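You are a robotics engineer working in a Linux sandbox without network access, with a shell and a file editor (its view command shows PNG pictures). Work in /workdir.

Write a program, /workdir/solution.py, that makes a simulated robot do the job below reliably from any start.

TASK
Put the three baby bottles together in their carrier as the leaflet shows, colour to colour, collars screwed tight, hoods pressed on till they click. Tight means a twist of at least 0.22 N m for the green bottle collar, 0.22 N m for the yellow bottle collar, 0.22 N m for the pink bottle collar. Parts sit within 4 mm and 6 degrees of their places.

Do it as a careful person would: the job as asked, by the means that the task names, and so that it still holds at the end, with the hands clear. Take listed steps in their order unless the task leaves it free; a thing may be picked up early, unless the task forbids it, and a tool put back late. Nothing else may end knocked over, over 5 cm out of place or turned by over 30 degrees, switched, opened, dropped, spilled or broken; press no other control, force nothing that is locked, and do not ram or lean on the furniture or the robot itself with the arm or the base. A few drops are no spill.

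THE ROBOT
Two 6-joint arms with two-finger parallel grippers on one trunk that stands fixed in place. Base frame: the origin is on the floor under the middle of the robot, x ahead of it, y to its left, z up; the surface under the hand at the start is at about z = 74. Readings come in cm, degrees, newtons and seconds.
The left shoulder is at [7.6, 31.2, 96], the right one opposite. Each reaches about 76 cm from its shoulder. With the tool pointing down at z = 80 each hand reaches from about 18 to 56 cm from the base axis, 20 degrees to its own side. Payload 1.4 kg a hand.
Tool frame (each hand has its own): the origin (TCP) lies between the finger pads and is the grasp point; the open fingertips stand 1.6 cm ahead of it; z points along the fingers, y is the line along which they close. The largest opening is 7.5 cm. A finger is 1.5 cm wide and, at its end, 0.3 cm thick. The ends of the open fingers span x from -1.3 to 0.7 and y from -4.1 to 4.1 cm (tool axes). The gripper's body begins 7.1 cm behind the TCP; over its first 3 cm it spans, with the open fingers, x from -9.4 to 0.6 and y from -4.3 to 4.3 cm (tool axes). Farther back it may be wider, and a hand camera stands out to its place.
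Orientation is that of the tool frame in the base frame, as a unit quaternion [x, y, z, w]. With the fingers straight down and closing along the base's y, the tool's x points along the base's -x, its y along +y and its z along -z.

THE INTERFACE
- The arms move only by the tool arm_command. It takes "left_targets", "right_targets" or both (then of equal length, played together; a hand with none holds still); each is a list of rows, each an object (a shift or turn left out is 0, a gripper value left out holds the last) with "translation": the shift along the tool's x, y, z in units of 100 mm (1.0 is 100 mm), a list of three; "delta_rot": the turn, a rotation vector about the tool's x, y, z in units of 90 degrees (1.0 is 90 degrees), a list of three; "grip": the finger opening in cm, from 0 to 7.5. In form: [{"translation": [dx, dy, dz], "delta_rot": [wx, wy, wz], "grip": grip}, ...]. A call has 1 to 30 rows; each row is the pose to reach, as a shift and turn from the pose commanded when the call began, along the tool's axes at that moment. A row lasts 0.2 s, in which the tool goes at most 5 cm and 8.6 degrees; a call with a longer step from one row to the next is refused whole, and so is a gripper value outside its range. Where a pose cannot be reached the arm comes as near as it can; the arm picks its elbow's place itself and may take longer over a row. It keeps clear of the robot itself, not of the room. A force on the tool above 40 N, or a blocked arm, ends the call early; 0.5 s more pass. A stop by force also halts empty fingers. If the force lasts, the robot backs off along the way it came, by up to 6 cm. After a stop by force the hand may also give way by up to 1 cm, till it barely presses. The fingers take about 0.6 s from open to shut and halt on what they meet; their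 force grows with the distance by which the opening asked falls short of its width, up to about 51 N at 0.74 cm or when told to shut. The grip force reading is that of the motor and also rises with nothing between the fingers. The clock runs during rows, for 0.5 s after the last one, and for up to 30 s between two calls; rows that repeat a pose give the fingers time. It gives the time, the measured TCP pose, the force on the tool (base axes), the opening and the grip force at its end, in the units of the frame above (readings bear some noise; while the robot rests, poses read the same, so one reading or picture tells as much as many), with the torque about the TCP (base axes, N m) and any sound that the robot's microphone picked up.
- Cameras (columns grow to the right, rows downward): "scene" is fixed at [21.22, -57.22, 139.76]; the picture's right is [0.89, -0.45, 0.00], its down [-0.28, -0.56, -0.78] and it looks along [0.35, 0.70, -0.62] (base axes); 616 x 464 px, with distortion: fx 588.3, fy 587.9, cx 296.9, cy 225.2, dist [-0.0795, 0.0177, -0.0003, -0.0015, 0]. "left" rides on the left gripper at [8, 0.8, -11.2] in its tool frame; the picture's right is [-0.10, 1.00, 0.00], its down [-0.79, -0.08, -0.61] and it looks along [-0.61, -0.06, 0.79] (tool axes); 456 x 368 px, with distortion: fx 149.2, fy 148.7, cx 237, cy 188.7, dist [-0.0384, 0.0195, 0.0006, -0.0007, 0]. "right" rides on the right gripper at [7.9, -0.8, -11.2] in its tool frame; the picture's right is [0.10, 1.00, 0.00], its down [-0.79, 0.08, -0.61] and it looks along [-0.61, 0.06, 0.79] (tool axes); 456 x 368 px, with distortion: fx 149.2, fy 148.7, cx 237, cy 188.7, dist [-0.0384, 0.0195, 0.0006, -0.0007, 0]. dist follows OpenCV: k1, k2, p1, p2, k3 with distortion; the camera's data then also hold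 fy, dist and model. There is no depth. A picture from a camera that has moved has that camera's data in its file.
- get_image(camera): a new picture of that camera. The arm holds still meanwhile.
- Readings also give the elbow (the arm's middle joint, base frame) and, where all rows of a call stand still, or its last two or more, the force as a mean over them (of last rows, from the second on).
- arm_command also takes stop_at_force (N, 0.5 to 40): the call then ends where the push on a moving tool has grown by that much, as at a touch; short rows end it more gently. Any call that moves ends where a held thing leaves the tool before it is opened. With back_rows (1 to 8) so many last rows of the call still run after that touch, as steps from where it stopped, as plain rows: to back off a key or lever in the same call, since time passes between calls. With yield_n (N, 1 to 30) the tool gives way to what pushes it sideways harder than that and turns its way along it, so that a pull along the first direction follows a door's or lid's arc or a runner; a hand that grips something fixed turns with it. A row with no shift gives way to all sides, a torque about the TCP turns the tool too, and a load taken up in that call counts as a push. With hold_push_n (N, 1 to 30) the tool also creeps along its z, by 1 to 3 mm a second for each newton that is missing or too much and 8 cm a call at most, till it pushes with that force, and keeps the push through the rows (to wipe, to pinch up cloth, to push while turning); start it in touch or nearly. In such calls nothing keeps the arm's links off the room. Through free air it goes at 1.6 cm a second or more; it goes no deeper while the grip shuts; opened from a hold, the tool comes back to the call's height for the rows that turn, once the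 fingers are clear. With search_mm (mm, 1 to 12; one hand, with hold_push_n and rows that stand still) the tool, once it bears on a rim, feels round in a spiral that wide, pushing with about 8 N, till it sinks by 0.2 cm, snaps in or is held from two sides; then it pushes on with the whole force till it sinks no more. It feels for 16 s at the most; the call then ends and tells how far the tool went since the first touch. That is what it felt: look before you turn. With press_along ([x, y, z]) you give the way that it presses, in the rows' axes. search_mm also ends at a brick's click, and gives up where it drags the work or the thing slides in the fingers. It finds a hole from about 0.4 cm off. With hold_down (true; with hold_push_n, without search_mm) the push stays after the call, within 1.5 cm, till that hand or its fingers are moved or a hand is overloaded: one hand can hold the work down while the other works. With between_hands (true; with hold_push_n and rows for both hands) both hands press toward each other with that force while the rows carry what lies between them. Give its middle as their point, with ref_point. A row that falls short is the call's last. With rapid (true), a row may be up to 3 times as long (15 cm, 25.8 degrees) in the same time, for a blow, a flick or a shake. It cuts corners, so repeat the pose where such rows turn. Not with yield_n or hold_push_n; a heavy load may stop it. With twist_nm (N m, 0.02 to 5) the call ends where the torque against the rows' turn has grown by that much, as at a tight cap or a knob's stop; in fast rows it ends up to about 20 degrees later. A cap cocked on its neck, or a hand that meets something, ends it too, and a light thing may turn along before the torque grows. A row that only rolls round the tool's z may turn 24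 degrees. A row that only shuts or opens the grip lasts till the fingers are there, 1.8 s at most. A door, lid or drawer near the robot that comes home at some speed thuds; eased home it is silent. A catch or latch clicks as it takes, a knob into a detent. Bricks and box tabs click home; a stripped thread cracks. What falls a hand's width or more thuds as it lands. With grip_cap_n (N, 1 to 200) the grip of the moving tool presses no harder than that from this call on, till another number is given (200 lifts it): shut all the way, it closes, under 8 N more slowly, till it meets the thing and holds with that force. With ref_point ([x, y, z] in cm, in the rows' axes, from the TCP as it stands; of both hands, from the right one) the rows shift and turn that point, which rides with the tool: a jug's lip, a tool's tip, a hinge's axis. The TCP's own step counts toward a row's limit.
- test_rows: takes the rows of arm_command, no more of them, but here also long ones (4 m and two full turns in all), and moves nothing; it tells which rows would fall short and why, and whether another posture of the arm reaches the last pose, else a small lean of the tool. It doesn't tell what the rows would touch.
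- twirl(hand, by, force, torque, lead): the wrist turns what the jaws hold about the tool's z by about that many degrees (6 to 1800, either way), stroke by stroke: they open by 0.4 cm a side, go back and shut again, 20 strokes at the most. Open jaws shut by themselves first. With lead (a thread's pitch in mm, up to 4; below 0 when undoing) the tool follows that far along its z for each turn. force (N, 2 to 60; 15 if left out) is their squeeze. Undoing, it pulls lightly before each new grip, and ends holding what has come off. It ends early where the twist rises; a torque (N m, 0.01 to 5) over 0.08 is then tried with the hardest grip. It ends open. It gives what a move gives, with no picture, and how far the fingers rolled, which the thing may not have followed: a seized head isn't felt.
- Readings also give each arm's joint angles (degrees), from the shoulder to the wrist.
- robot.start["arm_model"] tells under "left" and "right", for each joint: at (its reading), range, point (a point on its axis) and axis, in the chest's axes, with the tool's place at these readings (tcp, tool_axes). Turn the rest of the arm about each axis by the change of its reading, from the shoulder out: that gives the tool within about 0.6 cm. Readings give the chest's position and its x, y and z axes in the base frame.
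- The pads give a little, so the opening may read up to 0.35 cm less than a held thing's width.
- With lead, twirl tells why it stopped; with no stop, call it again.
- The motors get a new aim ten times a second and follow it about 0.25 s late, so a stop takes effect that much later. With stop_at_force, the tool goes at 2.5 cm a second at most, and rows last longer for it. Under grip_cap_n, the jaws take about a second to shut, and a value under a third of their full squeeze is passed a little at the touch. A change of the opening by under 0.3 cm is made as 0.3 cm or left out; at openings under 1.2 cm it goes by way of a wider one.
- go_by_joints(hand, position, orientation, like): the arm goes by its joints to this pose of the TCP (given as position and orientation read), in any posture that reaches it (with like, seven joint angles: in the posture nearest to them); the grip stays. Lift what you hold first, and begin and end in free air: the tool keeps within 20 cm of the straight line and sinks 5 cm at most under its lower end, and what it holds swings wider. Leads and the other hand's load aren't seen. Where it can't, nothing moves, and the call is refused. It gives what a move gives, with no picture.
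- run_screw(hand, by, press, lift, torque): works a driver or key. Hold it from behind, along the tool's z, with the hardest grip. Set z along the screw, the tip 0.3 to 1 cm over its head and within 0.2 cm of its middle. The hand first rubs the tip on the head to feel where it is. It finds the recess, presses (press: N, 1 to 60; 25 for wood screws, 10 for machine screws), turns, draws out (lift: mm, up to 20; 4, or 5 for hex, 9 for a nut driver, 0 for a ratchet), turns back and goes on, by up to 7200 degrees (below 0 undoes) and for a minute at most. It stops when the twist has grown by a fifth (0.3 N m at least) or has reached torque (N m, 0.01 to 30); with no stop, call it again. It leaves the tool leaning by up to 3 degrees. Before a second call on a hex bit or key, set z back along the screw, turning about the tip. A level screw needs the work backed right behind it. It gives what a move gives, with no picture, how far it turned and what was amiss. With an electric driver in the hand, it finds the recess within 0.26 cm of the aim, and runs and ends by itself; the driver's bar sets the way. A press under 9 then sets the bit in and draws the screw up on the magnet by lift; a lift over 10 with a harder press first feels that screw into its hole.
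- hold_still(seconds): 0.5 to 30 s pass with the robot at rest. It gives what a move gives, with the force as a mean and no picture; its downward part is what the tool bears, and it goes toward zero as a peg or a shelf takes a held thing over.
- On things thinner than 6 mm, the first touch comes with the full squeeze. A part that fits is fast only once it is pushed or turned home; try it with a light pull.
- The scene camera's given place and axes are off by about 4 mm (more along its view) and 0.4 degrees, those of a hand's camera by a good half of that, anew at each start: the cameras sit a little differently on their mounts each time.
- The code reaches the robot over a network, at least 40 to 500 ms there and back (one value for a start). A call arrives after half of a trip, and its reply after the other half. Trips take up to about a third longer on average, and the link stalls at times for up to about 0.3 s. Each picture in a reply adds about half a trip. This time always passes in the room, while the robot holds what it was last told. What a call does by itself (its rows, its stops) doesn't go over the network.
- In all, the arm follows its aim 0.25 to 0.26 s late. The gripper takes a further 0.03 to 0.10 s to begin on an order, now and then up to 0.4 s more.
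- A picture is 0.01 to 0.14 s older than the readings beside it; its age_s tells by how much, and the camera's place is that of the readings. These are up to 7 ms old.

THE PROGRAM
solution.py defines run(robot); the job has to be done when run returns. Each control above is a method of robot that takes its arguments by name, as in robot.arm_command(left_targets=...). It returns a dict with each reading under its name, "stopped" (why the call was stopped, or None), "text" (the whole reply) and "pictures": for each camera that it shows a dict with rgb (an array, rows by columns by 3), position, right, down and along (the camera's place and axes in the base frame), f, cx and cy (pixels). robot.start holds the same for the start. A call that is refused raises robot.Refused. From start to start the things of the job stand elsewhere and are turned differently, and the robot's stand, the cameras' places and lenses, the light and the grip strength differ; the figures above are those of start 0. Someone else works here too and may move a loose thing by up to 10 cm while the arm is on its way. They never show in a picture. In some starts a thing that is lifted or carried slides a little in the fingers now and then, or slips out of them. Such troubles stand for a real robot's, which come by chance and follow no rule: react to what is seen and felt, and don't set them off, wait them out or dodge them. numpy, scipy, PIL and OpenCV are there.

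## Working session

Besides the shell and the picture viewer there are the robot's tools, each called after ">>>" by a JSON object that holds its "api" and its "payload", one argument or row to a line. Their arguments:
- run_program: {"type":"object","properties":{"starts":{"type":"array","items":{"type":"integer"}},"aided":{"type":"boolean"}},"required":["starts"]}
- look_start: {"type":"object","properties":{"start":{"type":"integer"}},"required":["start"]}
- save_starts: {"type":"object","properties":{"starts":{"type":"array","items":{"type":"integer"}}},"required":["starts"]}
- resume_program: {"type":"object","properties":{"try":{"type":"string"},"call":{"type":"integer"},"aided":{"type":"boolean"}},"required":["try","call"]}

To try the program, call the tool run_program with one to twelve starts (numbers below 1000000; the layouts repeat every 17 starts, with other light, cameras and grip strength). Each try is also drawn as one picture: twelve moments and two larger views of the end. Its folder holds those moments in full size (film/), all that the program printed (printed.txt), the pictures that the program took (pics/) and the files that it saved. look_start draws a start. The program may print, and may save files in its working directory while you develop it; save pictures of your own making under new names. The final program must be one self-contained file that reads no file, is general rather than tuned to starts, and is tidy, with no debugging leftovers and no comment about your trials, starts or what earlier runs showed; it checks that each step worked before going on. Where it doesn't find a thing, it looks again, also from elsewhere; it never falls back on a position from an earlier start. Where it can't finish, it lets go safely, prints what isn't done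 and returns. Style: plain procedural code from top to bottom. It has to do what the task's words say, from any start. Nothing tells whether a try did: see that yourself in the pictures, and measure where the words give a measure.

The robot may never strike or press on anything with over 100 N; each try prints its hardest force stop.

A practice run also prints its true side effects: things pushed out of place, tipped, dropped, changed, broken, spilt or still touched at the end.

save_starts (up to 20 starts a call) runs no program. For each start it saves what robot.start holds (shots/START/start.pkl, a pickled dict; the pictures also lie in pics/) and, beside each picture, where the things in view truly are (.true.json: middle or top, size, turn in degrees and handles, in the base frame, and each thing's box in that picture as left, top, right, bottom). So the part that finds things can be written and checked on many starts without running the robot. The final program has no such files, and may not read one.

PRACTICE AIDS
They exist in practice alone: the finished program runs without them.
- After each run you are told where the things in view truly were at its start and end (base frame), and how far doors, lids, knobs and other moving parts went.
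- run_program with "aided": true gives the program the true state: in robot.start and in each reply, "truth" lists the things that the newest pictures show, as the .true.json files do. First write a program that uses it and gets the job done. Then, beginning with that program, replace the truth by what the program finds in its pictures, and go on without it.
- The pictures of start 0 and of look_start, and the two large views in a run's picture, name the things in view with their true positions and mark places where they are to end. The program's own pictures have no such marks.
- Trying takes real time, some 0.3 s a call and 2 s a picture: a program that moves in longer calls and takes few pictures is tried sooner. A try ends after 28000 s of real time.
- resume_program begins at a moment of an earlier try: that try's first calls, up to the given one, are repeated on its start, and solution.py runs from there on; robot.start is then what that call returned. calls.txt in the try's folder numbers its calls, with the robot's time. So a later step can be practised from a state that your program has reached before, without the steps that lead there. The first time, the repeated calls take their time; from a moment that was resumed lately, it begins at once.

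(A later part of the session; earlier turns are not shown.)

>>> {"api": "resume_program", "payload": {
  "try": "runs/008_start4",
  "call": 92,
  "aided": true
}}

```text
start 4: the program ran to its end; ended at 184 s after 119 calls; force stops 1, the hardest at 42 N; side effects: dc green collar is still touched; dc teat2 is still touched; picture: runs/012_start4/film.png
truly, at the start (base frame, cm): bottle carrier middle [38.3, 11.3, 75.9], turned -89.0 degrees; green sleeved bottle middle [27.0, 13.0, 79.6], turned -83.0 degrees; vent tube middle [29.8, 36.9, 79.3], turned -64.0 degrees; teat middle [40.3, -8.2, 76.1], turned 87.0 degrees; yellow sleeved bottle middle [26.1, 25.5, 79.6], turned -51.0 degrees; vent tube middle [35.7, 39.7, 79.3], turned -64.0 degrees; teat middle [47.7, -1.9, 76.1], turned 100.0 degrees; pink sleeved bottle middle [47.9, 20.6, 79.6], turned 73.0 degrees; vent tube middle [41.5, 42.5, 79.3], turned -64.0 degrees; teat middle [30.4, 4.2, 76.1], turned -15.0 degrees; green bottle collar middle [42.1, -20.8, 75.3], turned 89.0 degrees; green bottle hood middle [20.0, -5.4, 76.0], turned -134.0 degrees; yellow bottle collar middle [36.7, -33.7, 75.3], turned -71.0 degrees; yellow bottle hood middle [29.8, -8.7, 76.0], turned 160.0 degrees; pink bottle collar middle [56.4, -30.8, 75.3], turned -25.0 degrees; pink bottle hood middle [19.5, -15.7, 76.0], turned 61.0 degrees
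truly, at the end (base frame, cm): bottle carrier middle [38.7, 12.5, 75.9], turned -88.0 degrees; green sleeved bottle middle [38.3, 20.5, 80.3], turned -62.0 degrees; vent tube middle [38.3, 20.4, 81.9], turned -68.0 degrees; teat middle [40.3, -8.2, 76.1], turned 87.0 degrees; yellow sleeved bottle middle [26.1, 25.5, 79.6], turned -51.0 degrees; vent tube middle [35.7, 39.7, 79.3], turned -64.0 degrees; teat middle [47.7, -1.9, 76.1], turned 100.0 degrees; pink sleeved bottle middle [47.9, 20.6, 79.6], turned 73.0 degrees; vent tube middle [41.5, 42.5, 79.3], turned -64.0 degrees; teat middle [38.2, 20.4, 88.1], turned 5.0 degrees; green bottle collar middle [38.1, 19.7, 87.9], turned 105.0 degrees; green bottle hood middle [20.0, -5.4, 76.0], turned -134.0 degrees; yellow bottle collar middle [36.7, -33.7, 75.3], turned -71.0 degrees; yellow bottle hood middle [29.8, -8.7, 76.0], turned 160.0 degrees; pink bottle collar middle [56.4, -30.8, 75.3], turned -25.0 degrees; pink bottle hood middle [19.5, -15.7, 76.0], turned 61.0 degrees
3  0.11] [ 0.48  0.01 -0.25] F [-0.2  0.7  2.1] T [ 0.06  0.02 -0.04] op 4.51 12.9  
107  t 176.3 pos [37.56 18.97 89.04] err [-0.27  0.31  0.12] [ 0.48  0.01 -0.25] F [0.1 1.3 1.9] T [ 0.05  0.02 -0.02] op 4.51 12.9  
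  look 108 left [ 0.53  0.28 -0.21] [ 1.83  2.45 -1.6 ] 427 0.31
   T bottle carrier [38.7, 12.5, 75.9] yaw -88.0 tilt 0 [74.0, 77.8] 
   T green sleeved  [38.3, 20.4, 80.3] yaw -62.0 tilt 1 [74.7, 86.0] 
   T vent tube [38.3, 20.2, 81.9] yaw -69.0 tilt 1 [77.4, 86.5] 
   T teat [38.3, 20.0, 88.1] yaw 4.0 tilt 1 [86.0, 90.3] 
   T green bottle c [38.1, 19.3, 88.2] yaw 104.0 tilt 2 [86.7, 89.6] 
109  t 177.3 pos [37.59 19.13 88.85] err [-0.24  0.47  0.23] [ 0.92 -0.1  -0.13] F [0.6 0.8 6.4] T [ 0.06 -0.02 -0.04] op 4.51 13.0  
110  t 178.1 pos [37.57 19.14 88.7 ] err [-0.26  0.48  0.38] [ 1.06 -0.01 -0.13] F [-0.6  1.4  9. ] T [ 0.12 -0.09 -0.02] op 4.52 13.3  
111  t 178.8 pos [37.5  19.15 88.6 ] err [-0.33  0.49  0.58] [ 1.2   0.07 -0.25] F [ 2.   0.  14.6] T [ 0.13  0.   -0.03] op 4.52 13.5  
112  t 179.6 pos [37.53 19.22 88.27] err [-0.3   0.56  0.55] [ 1.34  0.15 -0.25] F [-0.5  1.6 13.5] T [ 0.21 -0.04 -0.01] op 4.54 14.9  
  look 113 left [0.52 0.28 0.06] [ 1.84  2.16 -1.6 ] 425 0.32
   T bottle carrier [38.7, 12.5, 75.9] yaw -88.0 tilt 0 [74.0, 77.8] 
   T green sleeved  [38.3, 20.5, 80.3] yaw -62.0 tilt 0 [74.7, 85.9] 
   T vent tube [38.3, 20.3, 81.9] yaw -68.0 tilt 0 [77.4, 86.4] 
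   T teat [38.3, 20.2, 88.1] yaw 5.0 tilt 0 [86.0, 90.2] 
   T green bottle c [38.1, 19.6, 87.9] yaw 105.0 tilt 0 [86.6, 89.3] 
114  t 180.6 pos [37.49 19.21 88.06] err [-0.34  0.55  0.64] [ 1.36  0.26 -0.14] F [-0.3  0.9 16. ] T [ 0.2  -0.03 -0.04] op 4.54 14.2  
115  t 181.3 pos [37.48 19.21 87.94] err [-0.35  0.55  0.82] [ 1.53  0.46 -0.14] F [ 1.5  0.9 19.5] T [ 0.18 -0.04 -0.05] op 4.52 13.4  
116  t 182.1 pos [37.39 19.36 87.83] err [-0.44  0.7   1.01] [ 1.89  0.48 -0.14] F [ 2.5 -0.5 23.4] T [ 0.25 -0.16 -0.01] op 4.52 13.9  
117  t 182.9 pos [37.29 19.41 87.67] err [-0.54  0.75  1.15] [ 2.17  0.65 -0.14] F [ 1.1  0.8 27.1] T [ 0.32 -0.19 -0.06] op 4.52 13.0  
  look 118 left [0.72 0.21 0.2 ] [ 1.71  1.83 -1.6 ] 434 0.34
   T bottle carrier [38.7, 12.5, 75.9] yaw -88.0 tilt 0 [74.0, 77.8] 
   T green sleeved  [38.3, 20.5, 80.3] yaw -62.0 tilt 0 [74.7, 85.9] 
   T vent tube [38.3, 20.4, 81.9] yaw -68.0 tilt 0 [77.4, 86.4] 
   T teat [38.2, 20.3, 88.1] yaw 5.0 tilt 0 [86.0, 90.2] 
   T green bottle c [38.1, 19.7, 87.9] yaw 105.0 tilt 1 [86.5, 89.3]
```

```bash
cd /workdir; cat runs/012_start4/printed.txt | grep -v carrier | cut -c1-170 | head -c 3000; tail -3 runs/012_start4/calls.txt
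```

```text
  look 1 left [ 0.63  0.28 -0.35] [ 1.78  2.2  -1.6 ] 599 0.33
  servo [0.69, 0.19, 0.07] 0.2
  servo [0.23, 0.12, 0.17, 0.11, 0.16, 0.08] 0.1
16 grip t 98.4 pos [29.59  3.58 76.81] err [-0.44  0.13  0.22] [0.34 0.13 0.  ] F [-0.2 -1.5  0.6] T [ 0.02 -0.08 -0.01] op 1.97 2.8  
  look 17 left [ 0.77  0.57 -0.35] [ 3.    1.01 -1.82] 383 0.36
17  t 98.4 pos [29.59  3.58 76.81] err [-0.44  0.13  0.22] [0.34 0.13 0.  ] F [-0.2 -1.5  0.6] T [ 0.02 -0.08 -0.01] op 1.97 2.8  
   T teat [30.4, 4.3, 76.1] yaw -16.0 tilt 1 [74.0, 78.2] 
  look 20 left [ 0.53  0.26 -0.24] [ 1.91  2.47 -1.47] 538 0.26
  align [ 0.6  0.  -2.1] 3
  align [ 0.1  0.1 -0.5] 2
  align [-0.1  0.1 -0.1] 2
  align [-0.1  0.1 -0.8] 2
  align [ 0.1  0.  -0.1] 2
29  t 106.5 pos [37.51 19.03 89.26] err [-0.42  0.14  0.35] [ 0.39  0.2  -0.08] F [-0.5 -0.4  2.3] T [0.08 0.02 0.04] op 1.97 2.7  
30  t 107.3 pos [37.46 19.09 88.96] err [-0.47  0.2   0.35] [ 0.52  0.31 -0.09] F [-2.6 -0.2  2.3] T [0.07 0.01 0.03] op 1.97 2.9  
31  t 108.0 pos [37.56 19.1  88.68] err [-0.37  0.21  0.37] [ 0.39  0.2  -0.08] F [-0.6 -0.7  2.5] T [0.1  0.02 0.05] op 1.97 2.9  
  look 32 left [ 0.49  0.16 -0.12] [ 1.83  2.47 -1.83] 534 0.33
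   T green sleeved  [38.0, 19.3, 80.3] yaw -63.0 tilt 0 [74.7, 85.9] 
   T vent tube [38.1, 19.3, 81.9] yaw -71.0 tilt 0 [77.4, 86.4] 
   T teat [38.1, 19.4, 88.2] yaw 4.0 tilt 2 [86.0, 90.4] 
  look 35 left [ 0.61  0.2  -0.32] [ 1.79  2.17 -1.81] 584 0.32
   T green sleeved  [38.0, 19.3, 80.3] yaw -63.0 tilt 0 [74.7, 85.9] 
   T vent tube [38.1, 19.3, 81.9] yaw -71.0 tilt 0 [77.4, 86.4] 
   T teat [38.0, 19.4, 88.1] yaw 4.0 tilt 0 [86.0, 90.2] 
  look 38 right [ 0.47 -0.24 -0.01] [-0.92  1.16  0.28] 496 0.25
  servo [0.47, 0.25, 0.2, 0.15, 0.18, 0.19, 0.1] 0.6
  servo [0.37, 0.31, 0.34, 0.13, 0.19, 0.12, 0.05] 0.5
57 grip t 131.4 pos [ 41.97 -20.55  76.06] err [-0.15 -0.56 -0.21] [-1.11  0.66 -1.21] F [-4.8 -1.8  0.6] T [-0.05 -0.05 -0.02] op 4.58 15.2  
  look 60 right [ 0.57 -0.51 -0.04] [-1.8   0.67  0.48] 352 0.27
STOPPED stopped in row 1 (right hand): the force on the tool passed its limit at 42 N (the readings are from after the stop); the commanded pose is now the measured one
  servo [1.69, 1.26, 1.08, 0.89, 0.83, 1.14, 1.07, 0.99, 1.0, 0.88] 2.0
  look 76 left [ 0.73  0.34 -0.47] [ 2.53  1.51 -2.01] 535 0.22
  servo [0.26, 0.03] 0.5
  servo [0.16, 0.13, 0.08] 0.5
86 grip t 162.8 pos [35.84 -3.   76.44] err [0.23 0.23 0.52] [ 0.62 -0.3   0.08] F [-0.2  0.2  4.4] T [ 0.16 -0.07 -0.02] op 4.52 13.6  
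  look 89 left [ 0.45  0.13 -0.16] [ 2.22  2.93 -1.3 ] 404 0.32
  align [ 0.4  0.3 -1.7] 3
  align [ 0.1  0.1 -0.5] 3
  align [ 0.   0.1 -0.1] 3
  align [ 0.   0.1 -3.1] 3
  align [ 0.  -0.2 -0.1] 3
  align [-0.1 -0.2  0. ] 3
  align [ 0.  -0.2  0. ] 3
  align [0. 0. 0.] 3
104  t 174.0 pos [37.51 19.07 90.09] err [-0.32  0.41  0.27] [ 0.67  0.32 -0.15] F [-0.5  0.3  2.1] T [ 0.02 -0.05 -0.02] op 4.52 13.0  
105  t 174.8 pos [37.61 18.99 89.64] err [-0.22  0.33  0.12] [ 0.59 -209 182.9 s arm_command
210 182.9 s get_image
211 183.9 s arm_command
```

```bash
cd /workdir; ls; ls dev runs; wc -l dev/*.py; cat solution.py
```

```text
dev
pics
runs
shots
solution.py
start0
view
dev:
__pycache__
aid.py
an1.py
cal.pkl
cal.py
cal2.py
chk.py
chk2.py
kin.py
prof.py
rob.py
show.py
t.py
vis0.py
vis1.py

runs:
002_start4
003_start4
004_start4
005_start4
006_start4
007_start11
007_start7
007_start8
008_start4
009_start4
010_start4
011_start4
012_start4
   60 dev/aid.py
    8 dev/an1.py
   12 dev/cal.py
   31 dev/cal2.py
   13 dev/chk.py
   31 dev/chk2.py
   38 dev/kin.py
   43 dev/prof.py
   51 dev/rob.py
    9 dev/show.py
    9 dev/t.py
   25 dev/vis0.py
  157 dev/vis1.py
  487 total
import sys, os
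sys.path.insert(0,'/workdir/dev')
import numpy as np
from aid import *
def run(robot):
    r=Aid(robot)
    try: main(r)
    finally: r.save()
def main(r):
    h='left'; R=tool(-30); r.look(h); b=np.array(r.find('vent',np.array([38,19]))['centre'])
    r.go(h,[31,5,93],R)
    pick(r,h,[30.4,4.2],76.6,R,4.5,3)
    r.look(h); r.show(h); tellnear(r,np.array([30.4,4.2]))
    r.shift(h,[0,0,16],v=2); R=tool(-10); r.go(h,[b[0],b[1],92],R); r.look(h)
    align(r,h,'teat',b,87.4); align(r,h,'teat',b,86.7)
    for i in range(3):
        r.shift(h,[0,0,-.3]); r.show(h)
    r.look(h); tellnear(r,b)
    r.grip(h,4.5); r.held[h]=None; r.shift(h,[0,0,5],v=1); r.look(h); tellnear(r,b)
    r.go(h,[30,35,97],R)
    h='right'; R=tool(20); r.jmove(h,[42,-21,90],R); resync(r,h); r.look(h)
    pick(r,h,[42.1,-20.8],76.0,R,6.5,15)
    r.shift(h,[0,0,8],v=2); r.go(h,[36,-2,84],tool(30)); r.look(h); r.held[h]=1
    r.shift(h,[0,0,-6],v=1); r.servo(h,[36,-2,76.2],tool(30),.3); r.grip(h,6.5); r.held[h]=None; r.shift(h,[0,0,12],v=2); r.jmove(h,[25,-25,95],tool(40,20))
    h='left'; R=tool(-40); r.go(h,[36,3,95],R); r.look(h); c=r.find('green bottle collar')['centre']
    pick(r,h,c[:2],76.0,R,6.5,15)
    r.shift(h,[0,0,18],v=2); R=tool(-30); r.go(h,[b[0],b[1],95],R); r.look(h)
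    align(r,h,'green bottle collar',b,91)
    align(r,h,'green bottle collar',b,88)
    for i in range(12):
        r.shift(h,[0,0,-.3]); r.show(h)
        if i%4==3: r.look(h); tellnear(r,b)
    r.shift(h,[0,0,0])
```

```bash
cd /workdir/dev; cat kin.py rob.py vis0.py
```

```text
import numpy as np
from scipy.spatial.transform import Rotation as Rot
SIDE={'left':1.0,'right':-1.0}
LIM=np.array([[-148,173],[-88,118],[2,175],[-88,88],[2,178],[-118,118]],float)
def rz(a):
    c,s=np.cos(np.radians(a)),np.sin(np.radians(a)); return np.array([[c,-s,0],[s,c,0],[0,0,1]])
def ry(a):
    c,s=np.cos(np.radians(a)),np.sin(np.radians(a)); return np.array([[c,0,s],[0,1,0],[-s,0,c]])
def rx(a):
    c,s=np.cos(np.radians(a)),np.sin(np.radians(a)); return np.array([[1,0,0],[0,c,-s],[0,s,c]])
def chain(hand,q):
    s=SIDE[hand]
    R1=rz(-s*q[0]); B=np.array([6,30*s,96.0]); S=B+R1@[2,0,0]
    E=S+R1@ry(q[1])@[0,0,26.4]
    F=E+R1@ry(q[1]+q[2]-13.76)@[0,0,25.222]
    R4=R1@ry(q[1]+q[2]+q[3]); W=F+R4@[0,0,7.4]
    R5=R4@rx(-s*(q[4]-90)); R=R5@rz(-s*q[5])
    p=W+R@[4.4,0,16.63]
    pts=np.array([B,S,E,F,W,W]); axes=np.array([[0,0,-s],R1[:,1],R1[:,1],R1[:,1],-s*R4[:,0],-s*R[:,2]])
    return p,R,pts,axes
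def fk(hand,q): return chain(hand,q)[:2]
def ik(hand,p,R):
    s=SIDE[hand]
    W=np.asarray(p)-R@[4.4,0,16.63]-[6,30*s,96.0]
    a=np.degrees(np.arctan2(W[1],W[0])); M=rz(-a)@R
    pitch=np.degrees(np.arctan2(M[0,2],M[2,2]))%360
    side=np.degrees(np.arcsin(np.clip(-M[1,2],-1,1)))
    N=rx(-side)@ry(-pitch)@M; roll=np.degrees(np.arctan2(N[1,0],N[0,0]))
    r=np.hypot(W[0],W[1])-2-7.4*np.sin(np.radians(pitch)); z=W[2]-7.4*np.cos(np.radians(pitch))
    d=np.hypot(r,z); c=(d*d-26.4**2-25.222**2)/(2*26.4*25.222)
    if abs(c)>1: return None
    e=np.arccos(c); q2=np.degrees(np.arctan2(r,z)-np.arctan2(25.222*np.sin(e),26.4+25.222*np.cos(e))); q3=np.degrees(e)+13.76
    return np.array([-s*a,q2,q3,pitch-q2-q3,90-s*side,-s*roll])
def tool(yaw,lean=0.0,side=0.0):
    return rz(yaw)@ry(180-lean)@rx(side)
def margin(q):
    if q is None: return -99
    return min((q-LIM[:,0]).min(),(LIM[:,1]-q).min(),q[2]-13.76-15)
import numpy as np, pickle, os
from kin import *
np.set_printoptions(precision=2,suppress=True,linewidth=170)
class Rob:
    def __init__(s,robot):
        s.r=robot; s.last=robot.start; s.log=[robot.start]; s.cmd={h:s.pose(h) for h in SIDE}; s.n=0
    def pose(s,h,rep=None):
        rep=rep or s.last
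        return np.array(rep[h+'_position'],float),Rot.from_quat(rep[h+'_orientation']).as_matrix()
    def call(s,name,**k):
        s.last=getattr(s.r,name)(**k); s.n+=1; s.last['call']=(name,k,s.n); s.last['cmd']=dict(s.cmd); s.log.append(s.last); return s.last
    def rows(s,h,poses,grip=None):
        p0,R0=s.cmd[h]; out=[]
        for p,R in poses:
            row={'translation':(R0.T@(p-p0)/10).tolist(),'delta_rot':(np.degrees(Rot.from_matrix(R0.T@R).as_rotvec())/90).tolist()}
            if grip is not None: row['grip']=grip
            out.append(row)
        return out
    def line(s,h,p,R,v=4.0,w=7.5):
        p0,R0=s.cmd[h]; rv=Rot.from_matrix(R@R0.T).as_rotvec()
        n=max(1,int(np.ceil(max(np.linalg.norm(p-p0)/v,np.degrees(np.linalg.norm(rv))/w))))
        return [(p0+(p-p0)*t,Rot.from_rotvec(rv*t).as_matrix()@R0) for t in np.arange(1,n+1)/n]
    def play(s,h,poses,grip=None,**k):
        for i in range(0,len(poses),30):
            part=poses[i:i+30]; rows=s.rows(h,part,grip); s.cmd[h]=part[-1]
            rep=s.call('arm_command',**{h+'_targets':rows},**k)
            if rep['stopped']:
                print('STOPPED',rep['stopped']); s.cmd[h]=s.pose(h); break
        return rep
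    def move(s,h,p,R=None,grip=None,v=4.0,w=7.5,**k):
        R=s.cmd[h][1] if R is None else R
        return s.play(h,s.line(h,np.array(p,float),R,v,w),grip,**k)
    def err(s,h,p=None,R=None):
        if p is None: p,R=s.cmd[h]
        pm,Rm=s.pose(h); return pm-p,np.degrees(Rot.from_matrix(Rm@R.T).as_rotvec())
    def show(s,h,tag=''):
        e,w=s.err(h); L=s.last
        print(s.n,tag,'t',L['time_s'],'pos',np.array(L[h+'_position']),'err',e,w,'F',np.array(L[h+'_wrist_force']),'T',np.array(L[h+'_torque']),'op',L[h+'_opening'],L[h+'_grip_force'],list(L['pictures']) or '',L['stopped'] or '')
    def save(s,name='log.pkl'):
        pickle.dump(s.log,open(name,'wb'))
    def pic(s,cam):
        keep=s.last; rep=s.call('get_image',camera=cam); rep['reading']={k:v for k,v in keep.items() if k not in('pictures','reading')}; s.last=keep; s.truth=rep.get('truth'); return rep['pictures'][cam]
    def jmove(s,h,p,R,grip=None,step=5.0,**k):
        q0=ik(h,*s.cmd[h]); q1=ik(h,np.array(p,float),R)
        assert margin(q1)>-8,(p,q1)
        n=1
        while True:
            P=[fk(h,q0+(q1-q0)*i/n) for i in range(n+1)]
            if all(np.linalg.norm(a[0]-b[0])<4 and np.degrees(Rot.from_matrix(a[1].T@b[1]).magnitude())<8 for a,b in zip(P,P[1:])): break
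            n+=1
        return s.play(h,P[1:],grip,**k)
import numpy as np, cv2, pickle
from kin import *
def cam_of(pic):
    R=np.array([pic['right'],pic['down'],pic['along']],float).T
    u,_,v=np.linalg.svd(R)
    return np.array(pic['position'],float),u@v
def proj_c(pic,X):
    z=np.maximum(X[...,2],1e-3); x=X[...,0]/z; y=X[...,1]/z; k1,k2,p1,p2,k3=pic['dist']
    r2=x*x+y*y; g=1+r2*(k1+r2*(k2+r2*k3))
    return np.stack([pic['cx']+pic['f']*(x*g+2*p1*x*y+p2*(r2+2*x*x)),pic['cy']+pic['fy']*(y*g+p1*(r2+2*y*y)+2*p2*x*y)],-1)
def proj(pic,cam,P): return proj_c(pic,(P-cam[0])@cam[1])
def facing(pic,cam,c,span,n=400):
    a=np.array(c,float)-cam[0]; a/=np.linalg.norm(a); r=np.cross(a,[0,0,1]); r/=np.linalg.norm(r); d=np.cross(a,r)
    g=(np.arange(n)-(n-1)/2)/n*span
    P=np.array(c)+g[None,:,None]*r+g[:,None,None]*d
    uv=proj(pic,cam,P).astype(np.float32)
    return cv2.remap(pic['rgb'],uv[...,0],uv[...,1],cv2.INTER_CUBIC)
def pics_of(run):
    out=[]
    for l in pickle.load(open(run+'/log.pkl','rb'))[1:]:
        for k,p in l['pictures'].items(): out.append((k,p,l))
    return out
def sheet(ims,cols,name):
    while len(ims)%cols: ims.append(ims[0]*0)
    cv2.imwrite(name,np.vstack([np.hstack(ims[i:i+cols]) for i in range(0,len(ims),cols)])[...,::-1])
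```

```bash
cd /workdir/dev; cat vis1.py aid.py show.py
```

```text
import numpy as np, cv2
from vis0 import *
TABLE=74.0
PROF={
 'collar':[(0,0),(2.34,0),(2.33,1.85),(2.08,1.95),(2.05,2.35),(1.8,2.6),(0,2.6)],
 'hood':[(0,0),(2.27,0),(2.26,1.95),(2.11,3.3),(1.65,4.0),(0,4.0)],
 'teat':[(0,0),(1.72,0),(1.74,.5),(1.2,.6),(1.15,1.6),(.62,2.7),(.58,3.85),(.38,4.15),(0,4.15)],
 'vent':[(0,0),(.4,0),(.5,5.4),(1.21,6.5),(1.3,7.7),(1.72,8.6),(1.74,9),(0,9)],
 'bottle':[(0,0),(2.3,0),(2.68,.4),(2.68,8.0),(0,8.0)],
 'ring':[(0,2.8),(3.22,2.8),(3.26,3.8),(0,3.8)],
}
PROF={k:np.array(v,float) for k,v in PROF.items()}
def unit(v): return v/np.maximum(np.linalg.norm(v,axis=-1,keepdims=True),1e-9)
def frame_for(base,axis,eye):
    d=eye-base; h=d@axis; e=d-h*axis; rho=np.linalg.norm(e)+1e-6; e=e/rho
    return rho,h,np.array([e,np.cross(axis,e),axis])
def outline(prof,base,axis,eye,step):
    rho,h,F=frame_for(base,axis,eye)
    d=np.diff(prof,axis=0); nr,nz=d[:,1],-d[:,0]
    k=(prof[:-1,0]*nr-nz*(h-prof[:-1,1]))/(np.maximum(nr,1e-6)*rho)
    phi=np.arccos(np.clip(k,-1,1)); rows=[]
    for i in range(len(d)):
        if abs(k[i])<1:
            n=max(1,int(round(np.hypot(*d[i])/step))); t=(np.arange(n)+.5)/n
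            rows.append(np.c_[prof[i]+t[:,None]*d[i],np.full(n,phi[i]),np.tile(np.r_[unit(d[i]),0],(n,1)),i+t])
        if i+1<len(d) and phi[i+1]>phi[i]:
            n=int(round((phi[i+1]-phi[i])*prof[i+1,0]/step))
            if n: rows.append(np.c_[np.tile(prof[i+1],(n,1)),phi[i]+(phi[i+1]-phi[i])*(np.arange(n)+.5)/n,np.tile([0,0,1,i+1],(n,1))])
    r,z,f,dr,dz,df,s=np.vstack(rows).T
    X=np.c_[r*np.cos(f),r*np.sin(f),z]; T=np.c_[dr*np.cos(f)-df*np.sin(f),dr*np.sin(f)+df*np.cos(f),dz]
    N=unit(np.cross(X-[rho,0,h],T))
    m=[1,-1,1]
    return base+np.vstack([X,X*m])@F,np.vstack([N,N*m])@F,np.r_[s,s]
def circle(r,z,base,axis,eye,step,lo=0,hi=np.pi):
    rho,h,F=frame_for(base,axis,eye); n=max(2,int(round((hi-lo)*r/step))); f=lo+(hi-lo)*(np.arange(n)+.5)/n; f=np.r_[f,-f]
    X=np.c_[r*np.cos(f),r*np.sin(f),0*f+z]; T=np.c_[-np.sin(f),np.cos(f),0*f]
    N=unit(np.cross(X-[rho,0,h],T))*np.sign(h-z)
    return base+X@F,N@F
def hits(prof,base,axis,eye,X):
    """distance along the rays eye->X to a solid of revolution (inf where missed)"""
    D=unit(X-eye); o=eye-base; oz=o@axis; dz=D@axis; op=o-oz*axis; dp=D-dz[:,None]*axis
    a=np.maximum((dp*dp).sum(1),1e-9); b=dp@op; R=prof[:,0].max(); disc=b*b-a*(op@op-R*R); out=np.full(len(X),np.inf)
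    dz=np.where(abs(dz)<1e-6,1e-6,dz); ta,tb=(prof[0,1]-oz)/dz,(prof[-1,1]-oz)/dz; sq=np.sqrt(np.maximum(disc,0))
    t0=np.maximum(np.maximum((-b-sq)/a,np.minimum(ta,tb)),0); t1=np.minimum((-b+sq)/a,np.maximum(ta,tb)); i=np.flatnonzero((disc>0)&(t1>t0))
    if len(i):
        t=t0[i,None]+(t1-t0)[i,None]*np.linspace(.01,.99,24)
        ins=op@op+2*b[i,None]*t+a[i,None]*t*t<np.interp(oz+dz[i,None]*t,prof[1:-1,1],prof[1:-1,0])**2
        out[i]=np.where(ins,t,np.inf).min(1)
    return out
def chroma(c):
    l=np.log(c+8.0); return np.stack([l[...,0]-l[...,1],l[...,2]-l[...,1]],-1)
def truth_objs(truth):
    out=[]
    for t in truth:
        n=t['name']; c=np.array(t['centre'],float); col=n.split()[0]
        if 'carrier' in n:
            d=rz(t['yaw'])[:,0]
            for k,cc in zip((-1,0,1),('green','yellow','pink')): out.append(dict(kind='ring',col=cc,base=np.r_[(c+k*PITCH*d)[:2],TABLE],axis=np.array([0,0,1.])))
            continue
        if n.split()[-1] not in ('bottle','teat','tube','collar','hood'): continue
        kind=n.split()[-1].replace('tube','vent'); col={'vent':'blue','teat':'white'}.get(col,col)
        out.append(dict(kind=kind,col=col,base=np.r_[c[:2],t['foot_top_z'][0]],axis=np.array([0,0,1.]),tilt=t.get('tilt')))
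    return out
PITCH=8.0
def all_truth(start):
    import json
    T={}
    for c in ['scene','left','right']:
        for t in json.load(open(f'/workdir/shots/{start%17}/pics/000_{c}.true.json'))['things']: T[(t['name'],tuple(t['centre']))]=t
    return list(T.values())
def draw(pic,cam,objs,s=3,extra=()):
    im=cv2.resize(pic['rgb'],None,fx=s,fy=s,interpolation=cv2.INTER_CUBIC)
    def dots(X,c):
        X=X[((X-cam[0])@cam[1])[:,2]>1]
        for u,v in (proj(pic,cam,X)+.5)*s-.5:
            if abs(u)<1e4 and abs(v)<1e4: cv2.circle(im,(int(round(u)),int(round(v))),1,c,-1)
    for o in objs:
        X,N,_=outline(PROF[o['kind']],o['base'],o['axis'],cam[0],.3); dots(X,(255,255,255))
    for X,c in extra: dots(X,c)
    return im
def ramp(x,a,b): return np.clip((x-a)/(b-a),0,1)
def classify(pic):
    im=pic['rgb'].astype(np.float32); sm=cv2.GaussianBlur(im,(0,0),.6); ch=chroma(sm)
    w=(ch[...,0]>.1)&(ch[...,0]<.55)&(ch[...,1]<-.22)&(ch[...,1]>-.7)&(sm[...,1]>60)
    a,b=np.moveaxis(ch-np.median(ch[w],0),-1,0); v=sm.max(-1)/np.median(sm[w][:,1]); lit=ramp(v,.2,.35)
    M={'green':ramp(-a,.28,.5)*ramp(b+.35*a,-.05,-.2)*lit,
       'pink':ramp(b+.5*a,.28,.45)*ramp(a,-.14,0)*ramp(b,.12,.3)*lit,
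       'yellow':ramp(-b-.6*a,.15,.42)*ramp(a,-.42,-.3)*ramp(v,.3,.5),
       'blue':ramp(-a,.35,.55)*ramp(b+.2*a,.25,.42)*lit,
       'white':ramp(b-a,.15,.34)*ramp(np.hypot(a+.16,b-.29),.36,.24)*ramp(v,.62,.85),
       'dark':ramp(v,.72,.58)*ramp(np.hypot(a+.18,b-.33),.3,.2)}
    pic['im']=im; pic['maps']={k:m.astype(np.float32) for k,m in M.items()}
    return pic
RING_IN=2.85; HOLE=1.2
def contour(o,eye,step):
    k=o['kind']; P=PROF[k]; b,a=o['base'],o['axis']
    X,N,s=outline(P,b,a,eye,step)
    keep=np.isinf(hits(P,b,a,eye,X+.08*N))
    if k=='bottle': keep&=s<len(P)-2
    if k=='vent': keep&=s>2.2
    X,N,s=X[keep],N[keep],s[keep]; ex=[]
    rho,h,_=frame_for(b,a,eye)
    if k=='bottle' and rho>3.5:
        x,n=circle(P[-2,0],P[-2,1],b,a,eye,step,0,.85*np.arccos(P[-2,0]/rho)); ex.append((x,-n,20))
    if k=='collar' and h>P[-1,1]+.25*rho:
        x,n=circle(HOLE,P[-1,1],b,a,eye,step,0,1.5); ex.append((x,-n,20))
    if k=='ring':
        x,n=circle(RING_IN,P[-1,1],b,a,eye,step,0,1.3); ex.append((x,-n,20))
        if h>.5*rho: x,n=circle(RING_IN,P[0,1],b,a,eye,step,1.9,np.pi); ex.append((x,-n,21))
    for x,n,t in ex: X=np.vstack([X,x]); N=np.vstack([N,n]); s=np.r_[s,np.full(len(x),t)]
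    return X,N,s
GLASS=np.array([(0,0),(2.7,0),(2.7,8),(1.8,9.5),(1.8,11.2),(0,11.2)])
def visible(pic,cam,o,objs,step=None):
    eye=cam[0]; dist=np.linalg.norm(o['base']-eye)
    X,N,s=contour(o,eye,step or max(.2,2*dist/pic['f']))
    C=(X-eye)@cam[1]; uv=proj_c(pic,C); H,W=pic['rgb'].shape[:2]
    ok=(C[:,2]>.45*np.linalg.norm(C,axis=1))&(uv[:,0]>4)&(uv[:,0]<W-5)&(uv[:,1]>4)&(uv[:,1]<H-5)
    X,N,s=X[ok],N[ok],s[ok]; ok=np.ones(len(X),bool); d=np.linalg.norm(X-eye,axis=1)
    if len(X):
      for p in objs:
        if p is o or p['kind']=='ring': continue
        t=hits((GLASS if p['kind']=='bottle' else PROF[p['kind']])*[1.08,1],p['base'],p['axis'],eye,X)
        ok&=(t>d) if p['col']!=o['col'] else np.isinf(t)
    return X[ok],N[ok],s[ok]
def sample(img,uv):
    uv=uv.astype(np.float32); return cv2.remap(img,uv[...,0],uv[...,1],cv2.INTER_LINEAR,borderMode=cv2.BORDER_REPLICATE)
def measure(pic,cam,col,X,N,reach):
    """offset (cm, along N) of the seen edge, its weight, cm per pixel"""
    uv=proj(pic,cam,X); du=(proj(pic,cam,X+.02*N)-uv)/.02; scale=1/np.linalg.norm(du,axis=1); du=du*scale[:,None]
    t=np.arange(-reach-2,reach+2.01,.5); S=sample(pic['maps'][col],uv[:,None]+t[None,:,None]*du[:,None])
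    c=np.cumsum(S,1); step=((c[:,3:-5]-np.c_[np.zeros(len(c)),c[:,:-9]])-(c[:,8:]-c[:,4:-4]))/4; t=t[4:-4]
    i=np.argmax(step*(1-.4*(t/reach)**2),1); q=step[np.arange(len(i)),i]; t0=t[i]
    g=np.arange(-2.25,2.3,.5)
    for _ in range(2):
        Cc=sample(pic['im'],uv[:,None]+(t0[:,None]+g)[...,None]*du[:,None]); F=Cc[:,:2].mean(1); B=Cc[:,-2:].mean(1); d=F-B
        d=d-.7*unit(F+B)*(d*unit(F+B)).sum(1,keepdims=True)
        al=((Cc[:,2:-2]-B[:,None])*d[:,None]).sum(2)/np.maximum(((F-B)*d).sum(1),1)[:,None]
        t0=t0+np.clip((np.clip(al,-.15,1.15).sum(1)-3)*.5,-1,1)
    dark=sample(pic['maps']['dark'],uv[:,None]+(t0[:,None]+np.array([2.,3.]))[...,None]*du[:,None]).max(1)
    w=ramp(q,.25,.55)*ramp(np.linalg.norm(d,axis=1),4,14)*(dark<.5)
    return t0*scale,w,scale
def fit_cam(pic,objs,cam=None,ranges=(14,10,6,4,3,2,2),prior=(1.0,5.0)):
    cam0=cam_of(pic); cam=cam or cam0
    for reach in ranges:
        rows=[]
        for j,o in enumerate(objs):
            X,N,s=visible(pic,cam,o,objs)
            if len(X)<4: continue
            d,w,sc=measure(pic,cam,o['col'],X,N,reach); rows.append((X,N,d,w,sc,s,np.full(len(X),j)))
        X,N,d,w,sc,s,J=[np.concatenate(z) for z in zip(*rows)]
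        A=-np.c_[N,np.cross(X-cam[0],N)]/sc[:,None]; r=d/sc
        P=np.diag([prior[0]**-2]*3+[np.radians(prior[1])**-2]*3); x0=np.r_[cam[0]-cam0[0],Rot.from_matrix(cam[1]@cam0[1].T).as_rotvec()]; x=np.zeros(6)
        for it in range(6):
            e=r-A@x; ww=w/(1+(e/max(.5,reach/(3+it)))**2); H=A.T@(A*ww[:,None])+P; x=np.linalg.solve(H,A.T@(ww*r)-P@x0)
        cam=(cam[0]+x[:3],Rot.from_rotvec(x[3:]).as_matrix()@cam[1])
    e=r-A@x
    return cam,dict(X=X,N=N,e=e,w=w,sc=sc,s=s,J=J,d=d,cov=np.linalg.inv(H))
from rob import *
from vis1 import *
UP=np.array([0,0,1.])
class Aid(Rob):
    def __init__(s,robot):
        super().__init__(robot); s.corr={h:(np.zeros(3),np.eye(3)) for h in SIDE}; s.truth=robot.start.get('truth'); s.held={h:None for h in SIDE}
    def true(s,h):
        p,R=s.pose(h); dp,dR=s.corr[h]; return p+dp,dR@R
    def look(s,h,quiet=False):
        pic=classify(s.pic(h)); p,R=s.pose(h); c0=cam_of(pic); pt,_=s.true(h); dp,dR=s.corr[h]
        objs=[o for o in truth_objs(s.truth) if not o.get('tilt') and (o['base'][2]<75.0 and (s.held[h] is None or np.linalg.norm((o['base']-pt)[:2])>1.5) or o['kind']=='ring')]
        cam,I=fit_cam(pic,objs,(pt+dR@(c0[0]-p),dR@c0[1]),(12,8,5,3,2,2))
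        dR=cam[1]@c0[1].T; s.corr[h]=(cam[0]+dR@(p-c0[0])-p,dR); g=I['w']>.5
        if not quiet: print('  look',s.n,h,s.corr[h][0],np.degrees(Rot.from_matrix(dR).as_rotvec()),g.sum(),np.median(abs(I['e'][g])).round(2))
        pic['cam']=cam; del pic['im'],pic['maps']
        return pic
    def toread(s,h,p,R):
        dp,dR=s.corr[h]; return np.array(p,float)-dp,dR.T@R
    def go(s,h,p,R,**k):
        return s.jmove(h,*s.toread(h,p,R),**k)
    def lin(s,h,p,R,**k):
        return s.move(h,*s.toread(h,p,R),**k)
    def servo(s,h,p,R,tol=.08,n=10,gain=.7,**k):
        pd,Rd=s.toread(h,p,R); hist=[]
        for i in range(n):
            e,w=s.err(h,pd,Rd); hist.append(round(float(np.linalg.norm(e)),2))
            if np.linalg.norm(e)<tol and np.linalg.norm(w)<1.2: break
            pc,Rc=s.cmd[h]
            s.move(h,pc-gain*e,Rot.from_rotvec(-gain*np.radians(w)*(np.linalg.norm(w)>.8)).as_matrix()@Rc,v=1.0,**k)
        print('  servo',hist,np.linalg.norm(w).round(1))
    def shift(s,h,d,v=.5,**k):
        return s.move(h,s.cmd[h][0]+np.array(d,float),v=v,**k)
    def grip(s,h,g,n=1,**k):
        return s.play(h,[s.cmd[h]]*n,grip=g,**k)
    def find(s,name,near=None):
        T=[t for t in s.truth if name in t['name']]
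        return min(T,key=lambda t:np.linalg.norm(np.array(t['centre'][:2])-near[:2])) if near is not None else T[0]
    def tell(s,*names):
        for t in s.truth:
            if any(n in t['name'] for n in names): print('   T',t['name'],t['centre'],'yaw',t['yaw'],'tilt',t['tilt'],t['foot_top_z'],{k:v for k,v in t.items() if k not in('name','centre','yaw','tilt','foot_top_z','size','box')} or '')
    def said(s):
        print('   >',[x for x in s.last['text'].split('\n') if not x.startswith(('time_s','left_','right_','chest','left j','right j'))])
def pick(r,h,xy,z,R,opening,force,hover=6):
    r.go(h,np.r_[xy,z+hover],R,grip=opening); r.look(h,1)
    r.lin(h,np.r_[xy,z+hover/2],R,v=1); r.look(h,1); r.servo(h,np.r_[xy,z+hover/2],R,.15)
    r.shift(h,[0,0,-hover/2]); r.look(h,1); r.servo(h,np.r_[xy,z],R,.1)
    r.grip(h,0,grip_cap_n=force); r.show(h,'grip'); r.held[h]=1
def side_view(r,h,c,yaw,lean=50,back=15):
    R=tool(yaw,lean); cam=np.array(c)-rz(yaw)@[back,0,0]
    p=cam-R@[8,0,-11.2]; r.jmove(h,p,R); r.pic(h)
def tellnear(r,xy,d=3):
    for t in r.truth:
        if np.linalg.norm(np.array(t['centre'][:2])-xy[:2])<d or 'carrier' in t['name']: print('   T',t['name'][:14],t['centre'],'yaw',t['yaw'],'tilt',t['tilt'],t['foot_top_z'],{k:v for k,v in t.items() if k not in('name','centre','yaw','tilt','foot_top_z','size','box')} or '')
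def align(r,h,name,b,z,n=6,tol=.12):
    for i in range(n):
        r.pic(h); v=r.find(name,np.array(b)); e=np.r_[np.array(b[:2])-v['centre'][:2],z-v['foot_top_z'][0]]
        print('  align',e,v['tilt'])
        if np.abs(e[:2]).max()<tol and abs(e[2])<.25: break
        r.shift(h,e*(.8 if np.linalg.norm(e)<1 else 1),v=1)
def resync(r,h): r.cmd[h]=r.pose(h)
import sys; sys.path.insert(0,'/workdir/dev')
from vis1 import *
# show.py run cols scale [x0,y0,x1,y1] calls...
run=sys.argv[1]; cols=int(sys.argv[2]); sc=float(sys.argv[3]); box=list(map(int,sys.argv[4].split(','))); want=list(map(int,sys.argv[5:]))
ims=[]
for k,p,l in pics_of(run):
    if not want or l['call'][2] in want:
        im=cv2.resize(p['rgb'][box[1]:box[3],box[0]:box[2]],None,fx=sc,fy=sc,interpolation=cv2.INTER_CUBIC); cv2.putText(im,f"{l['call'][2]} {k}",(5,20),0,.6,(255,255,255),2); ims.append(im)
sheet(ims,cols,'/workdir/view/a.png')
```

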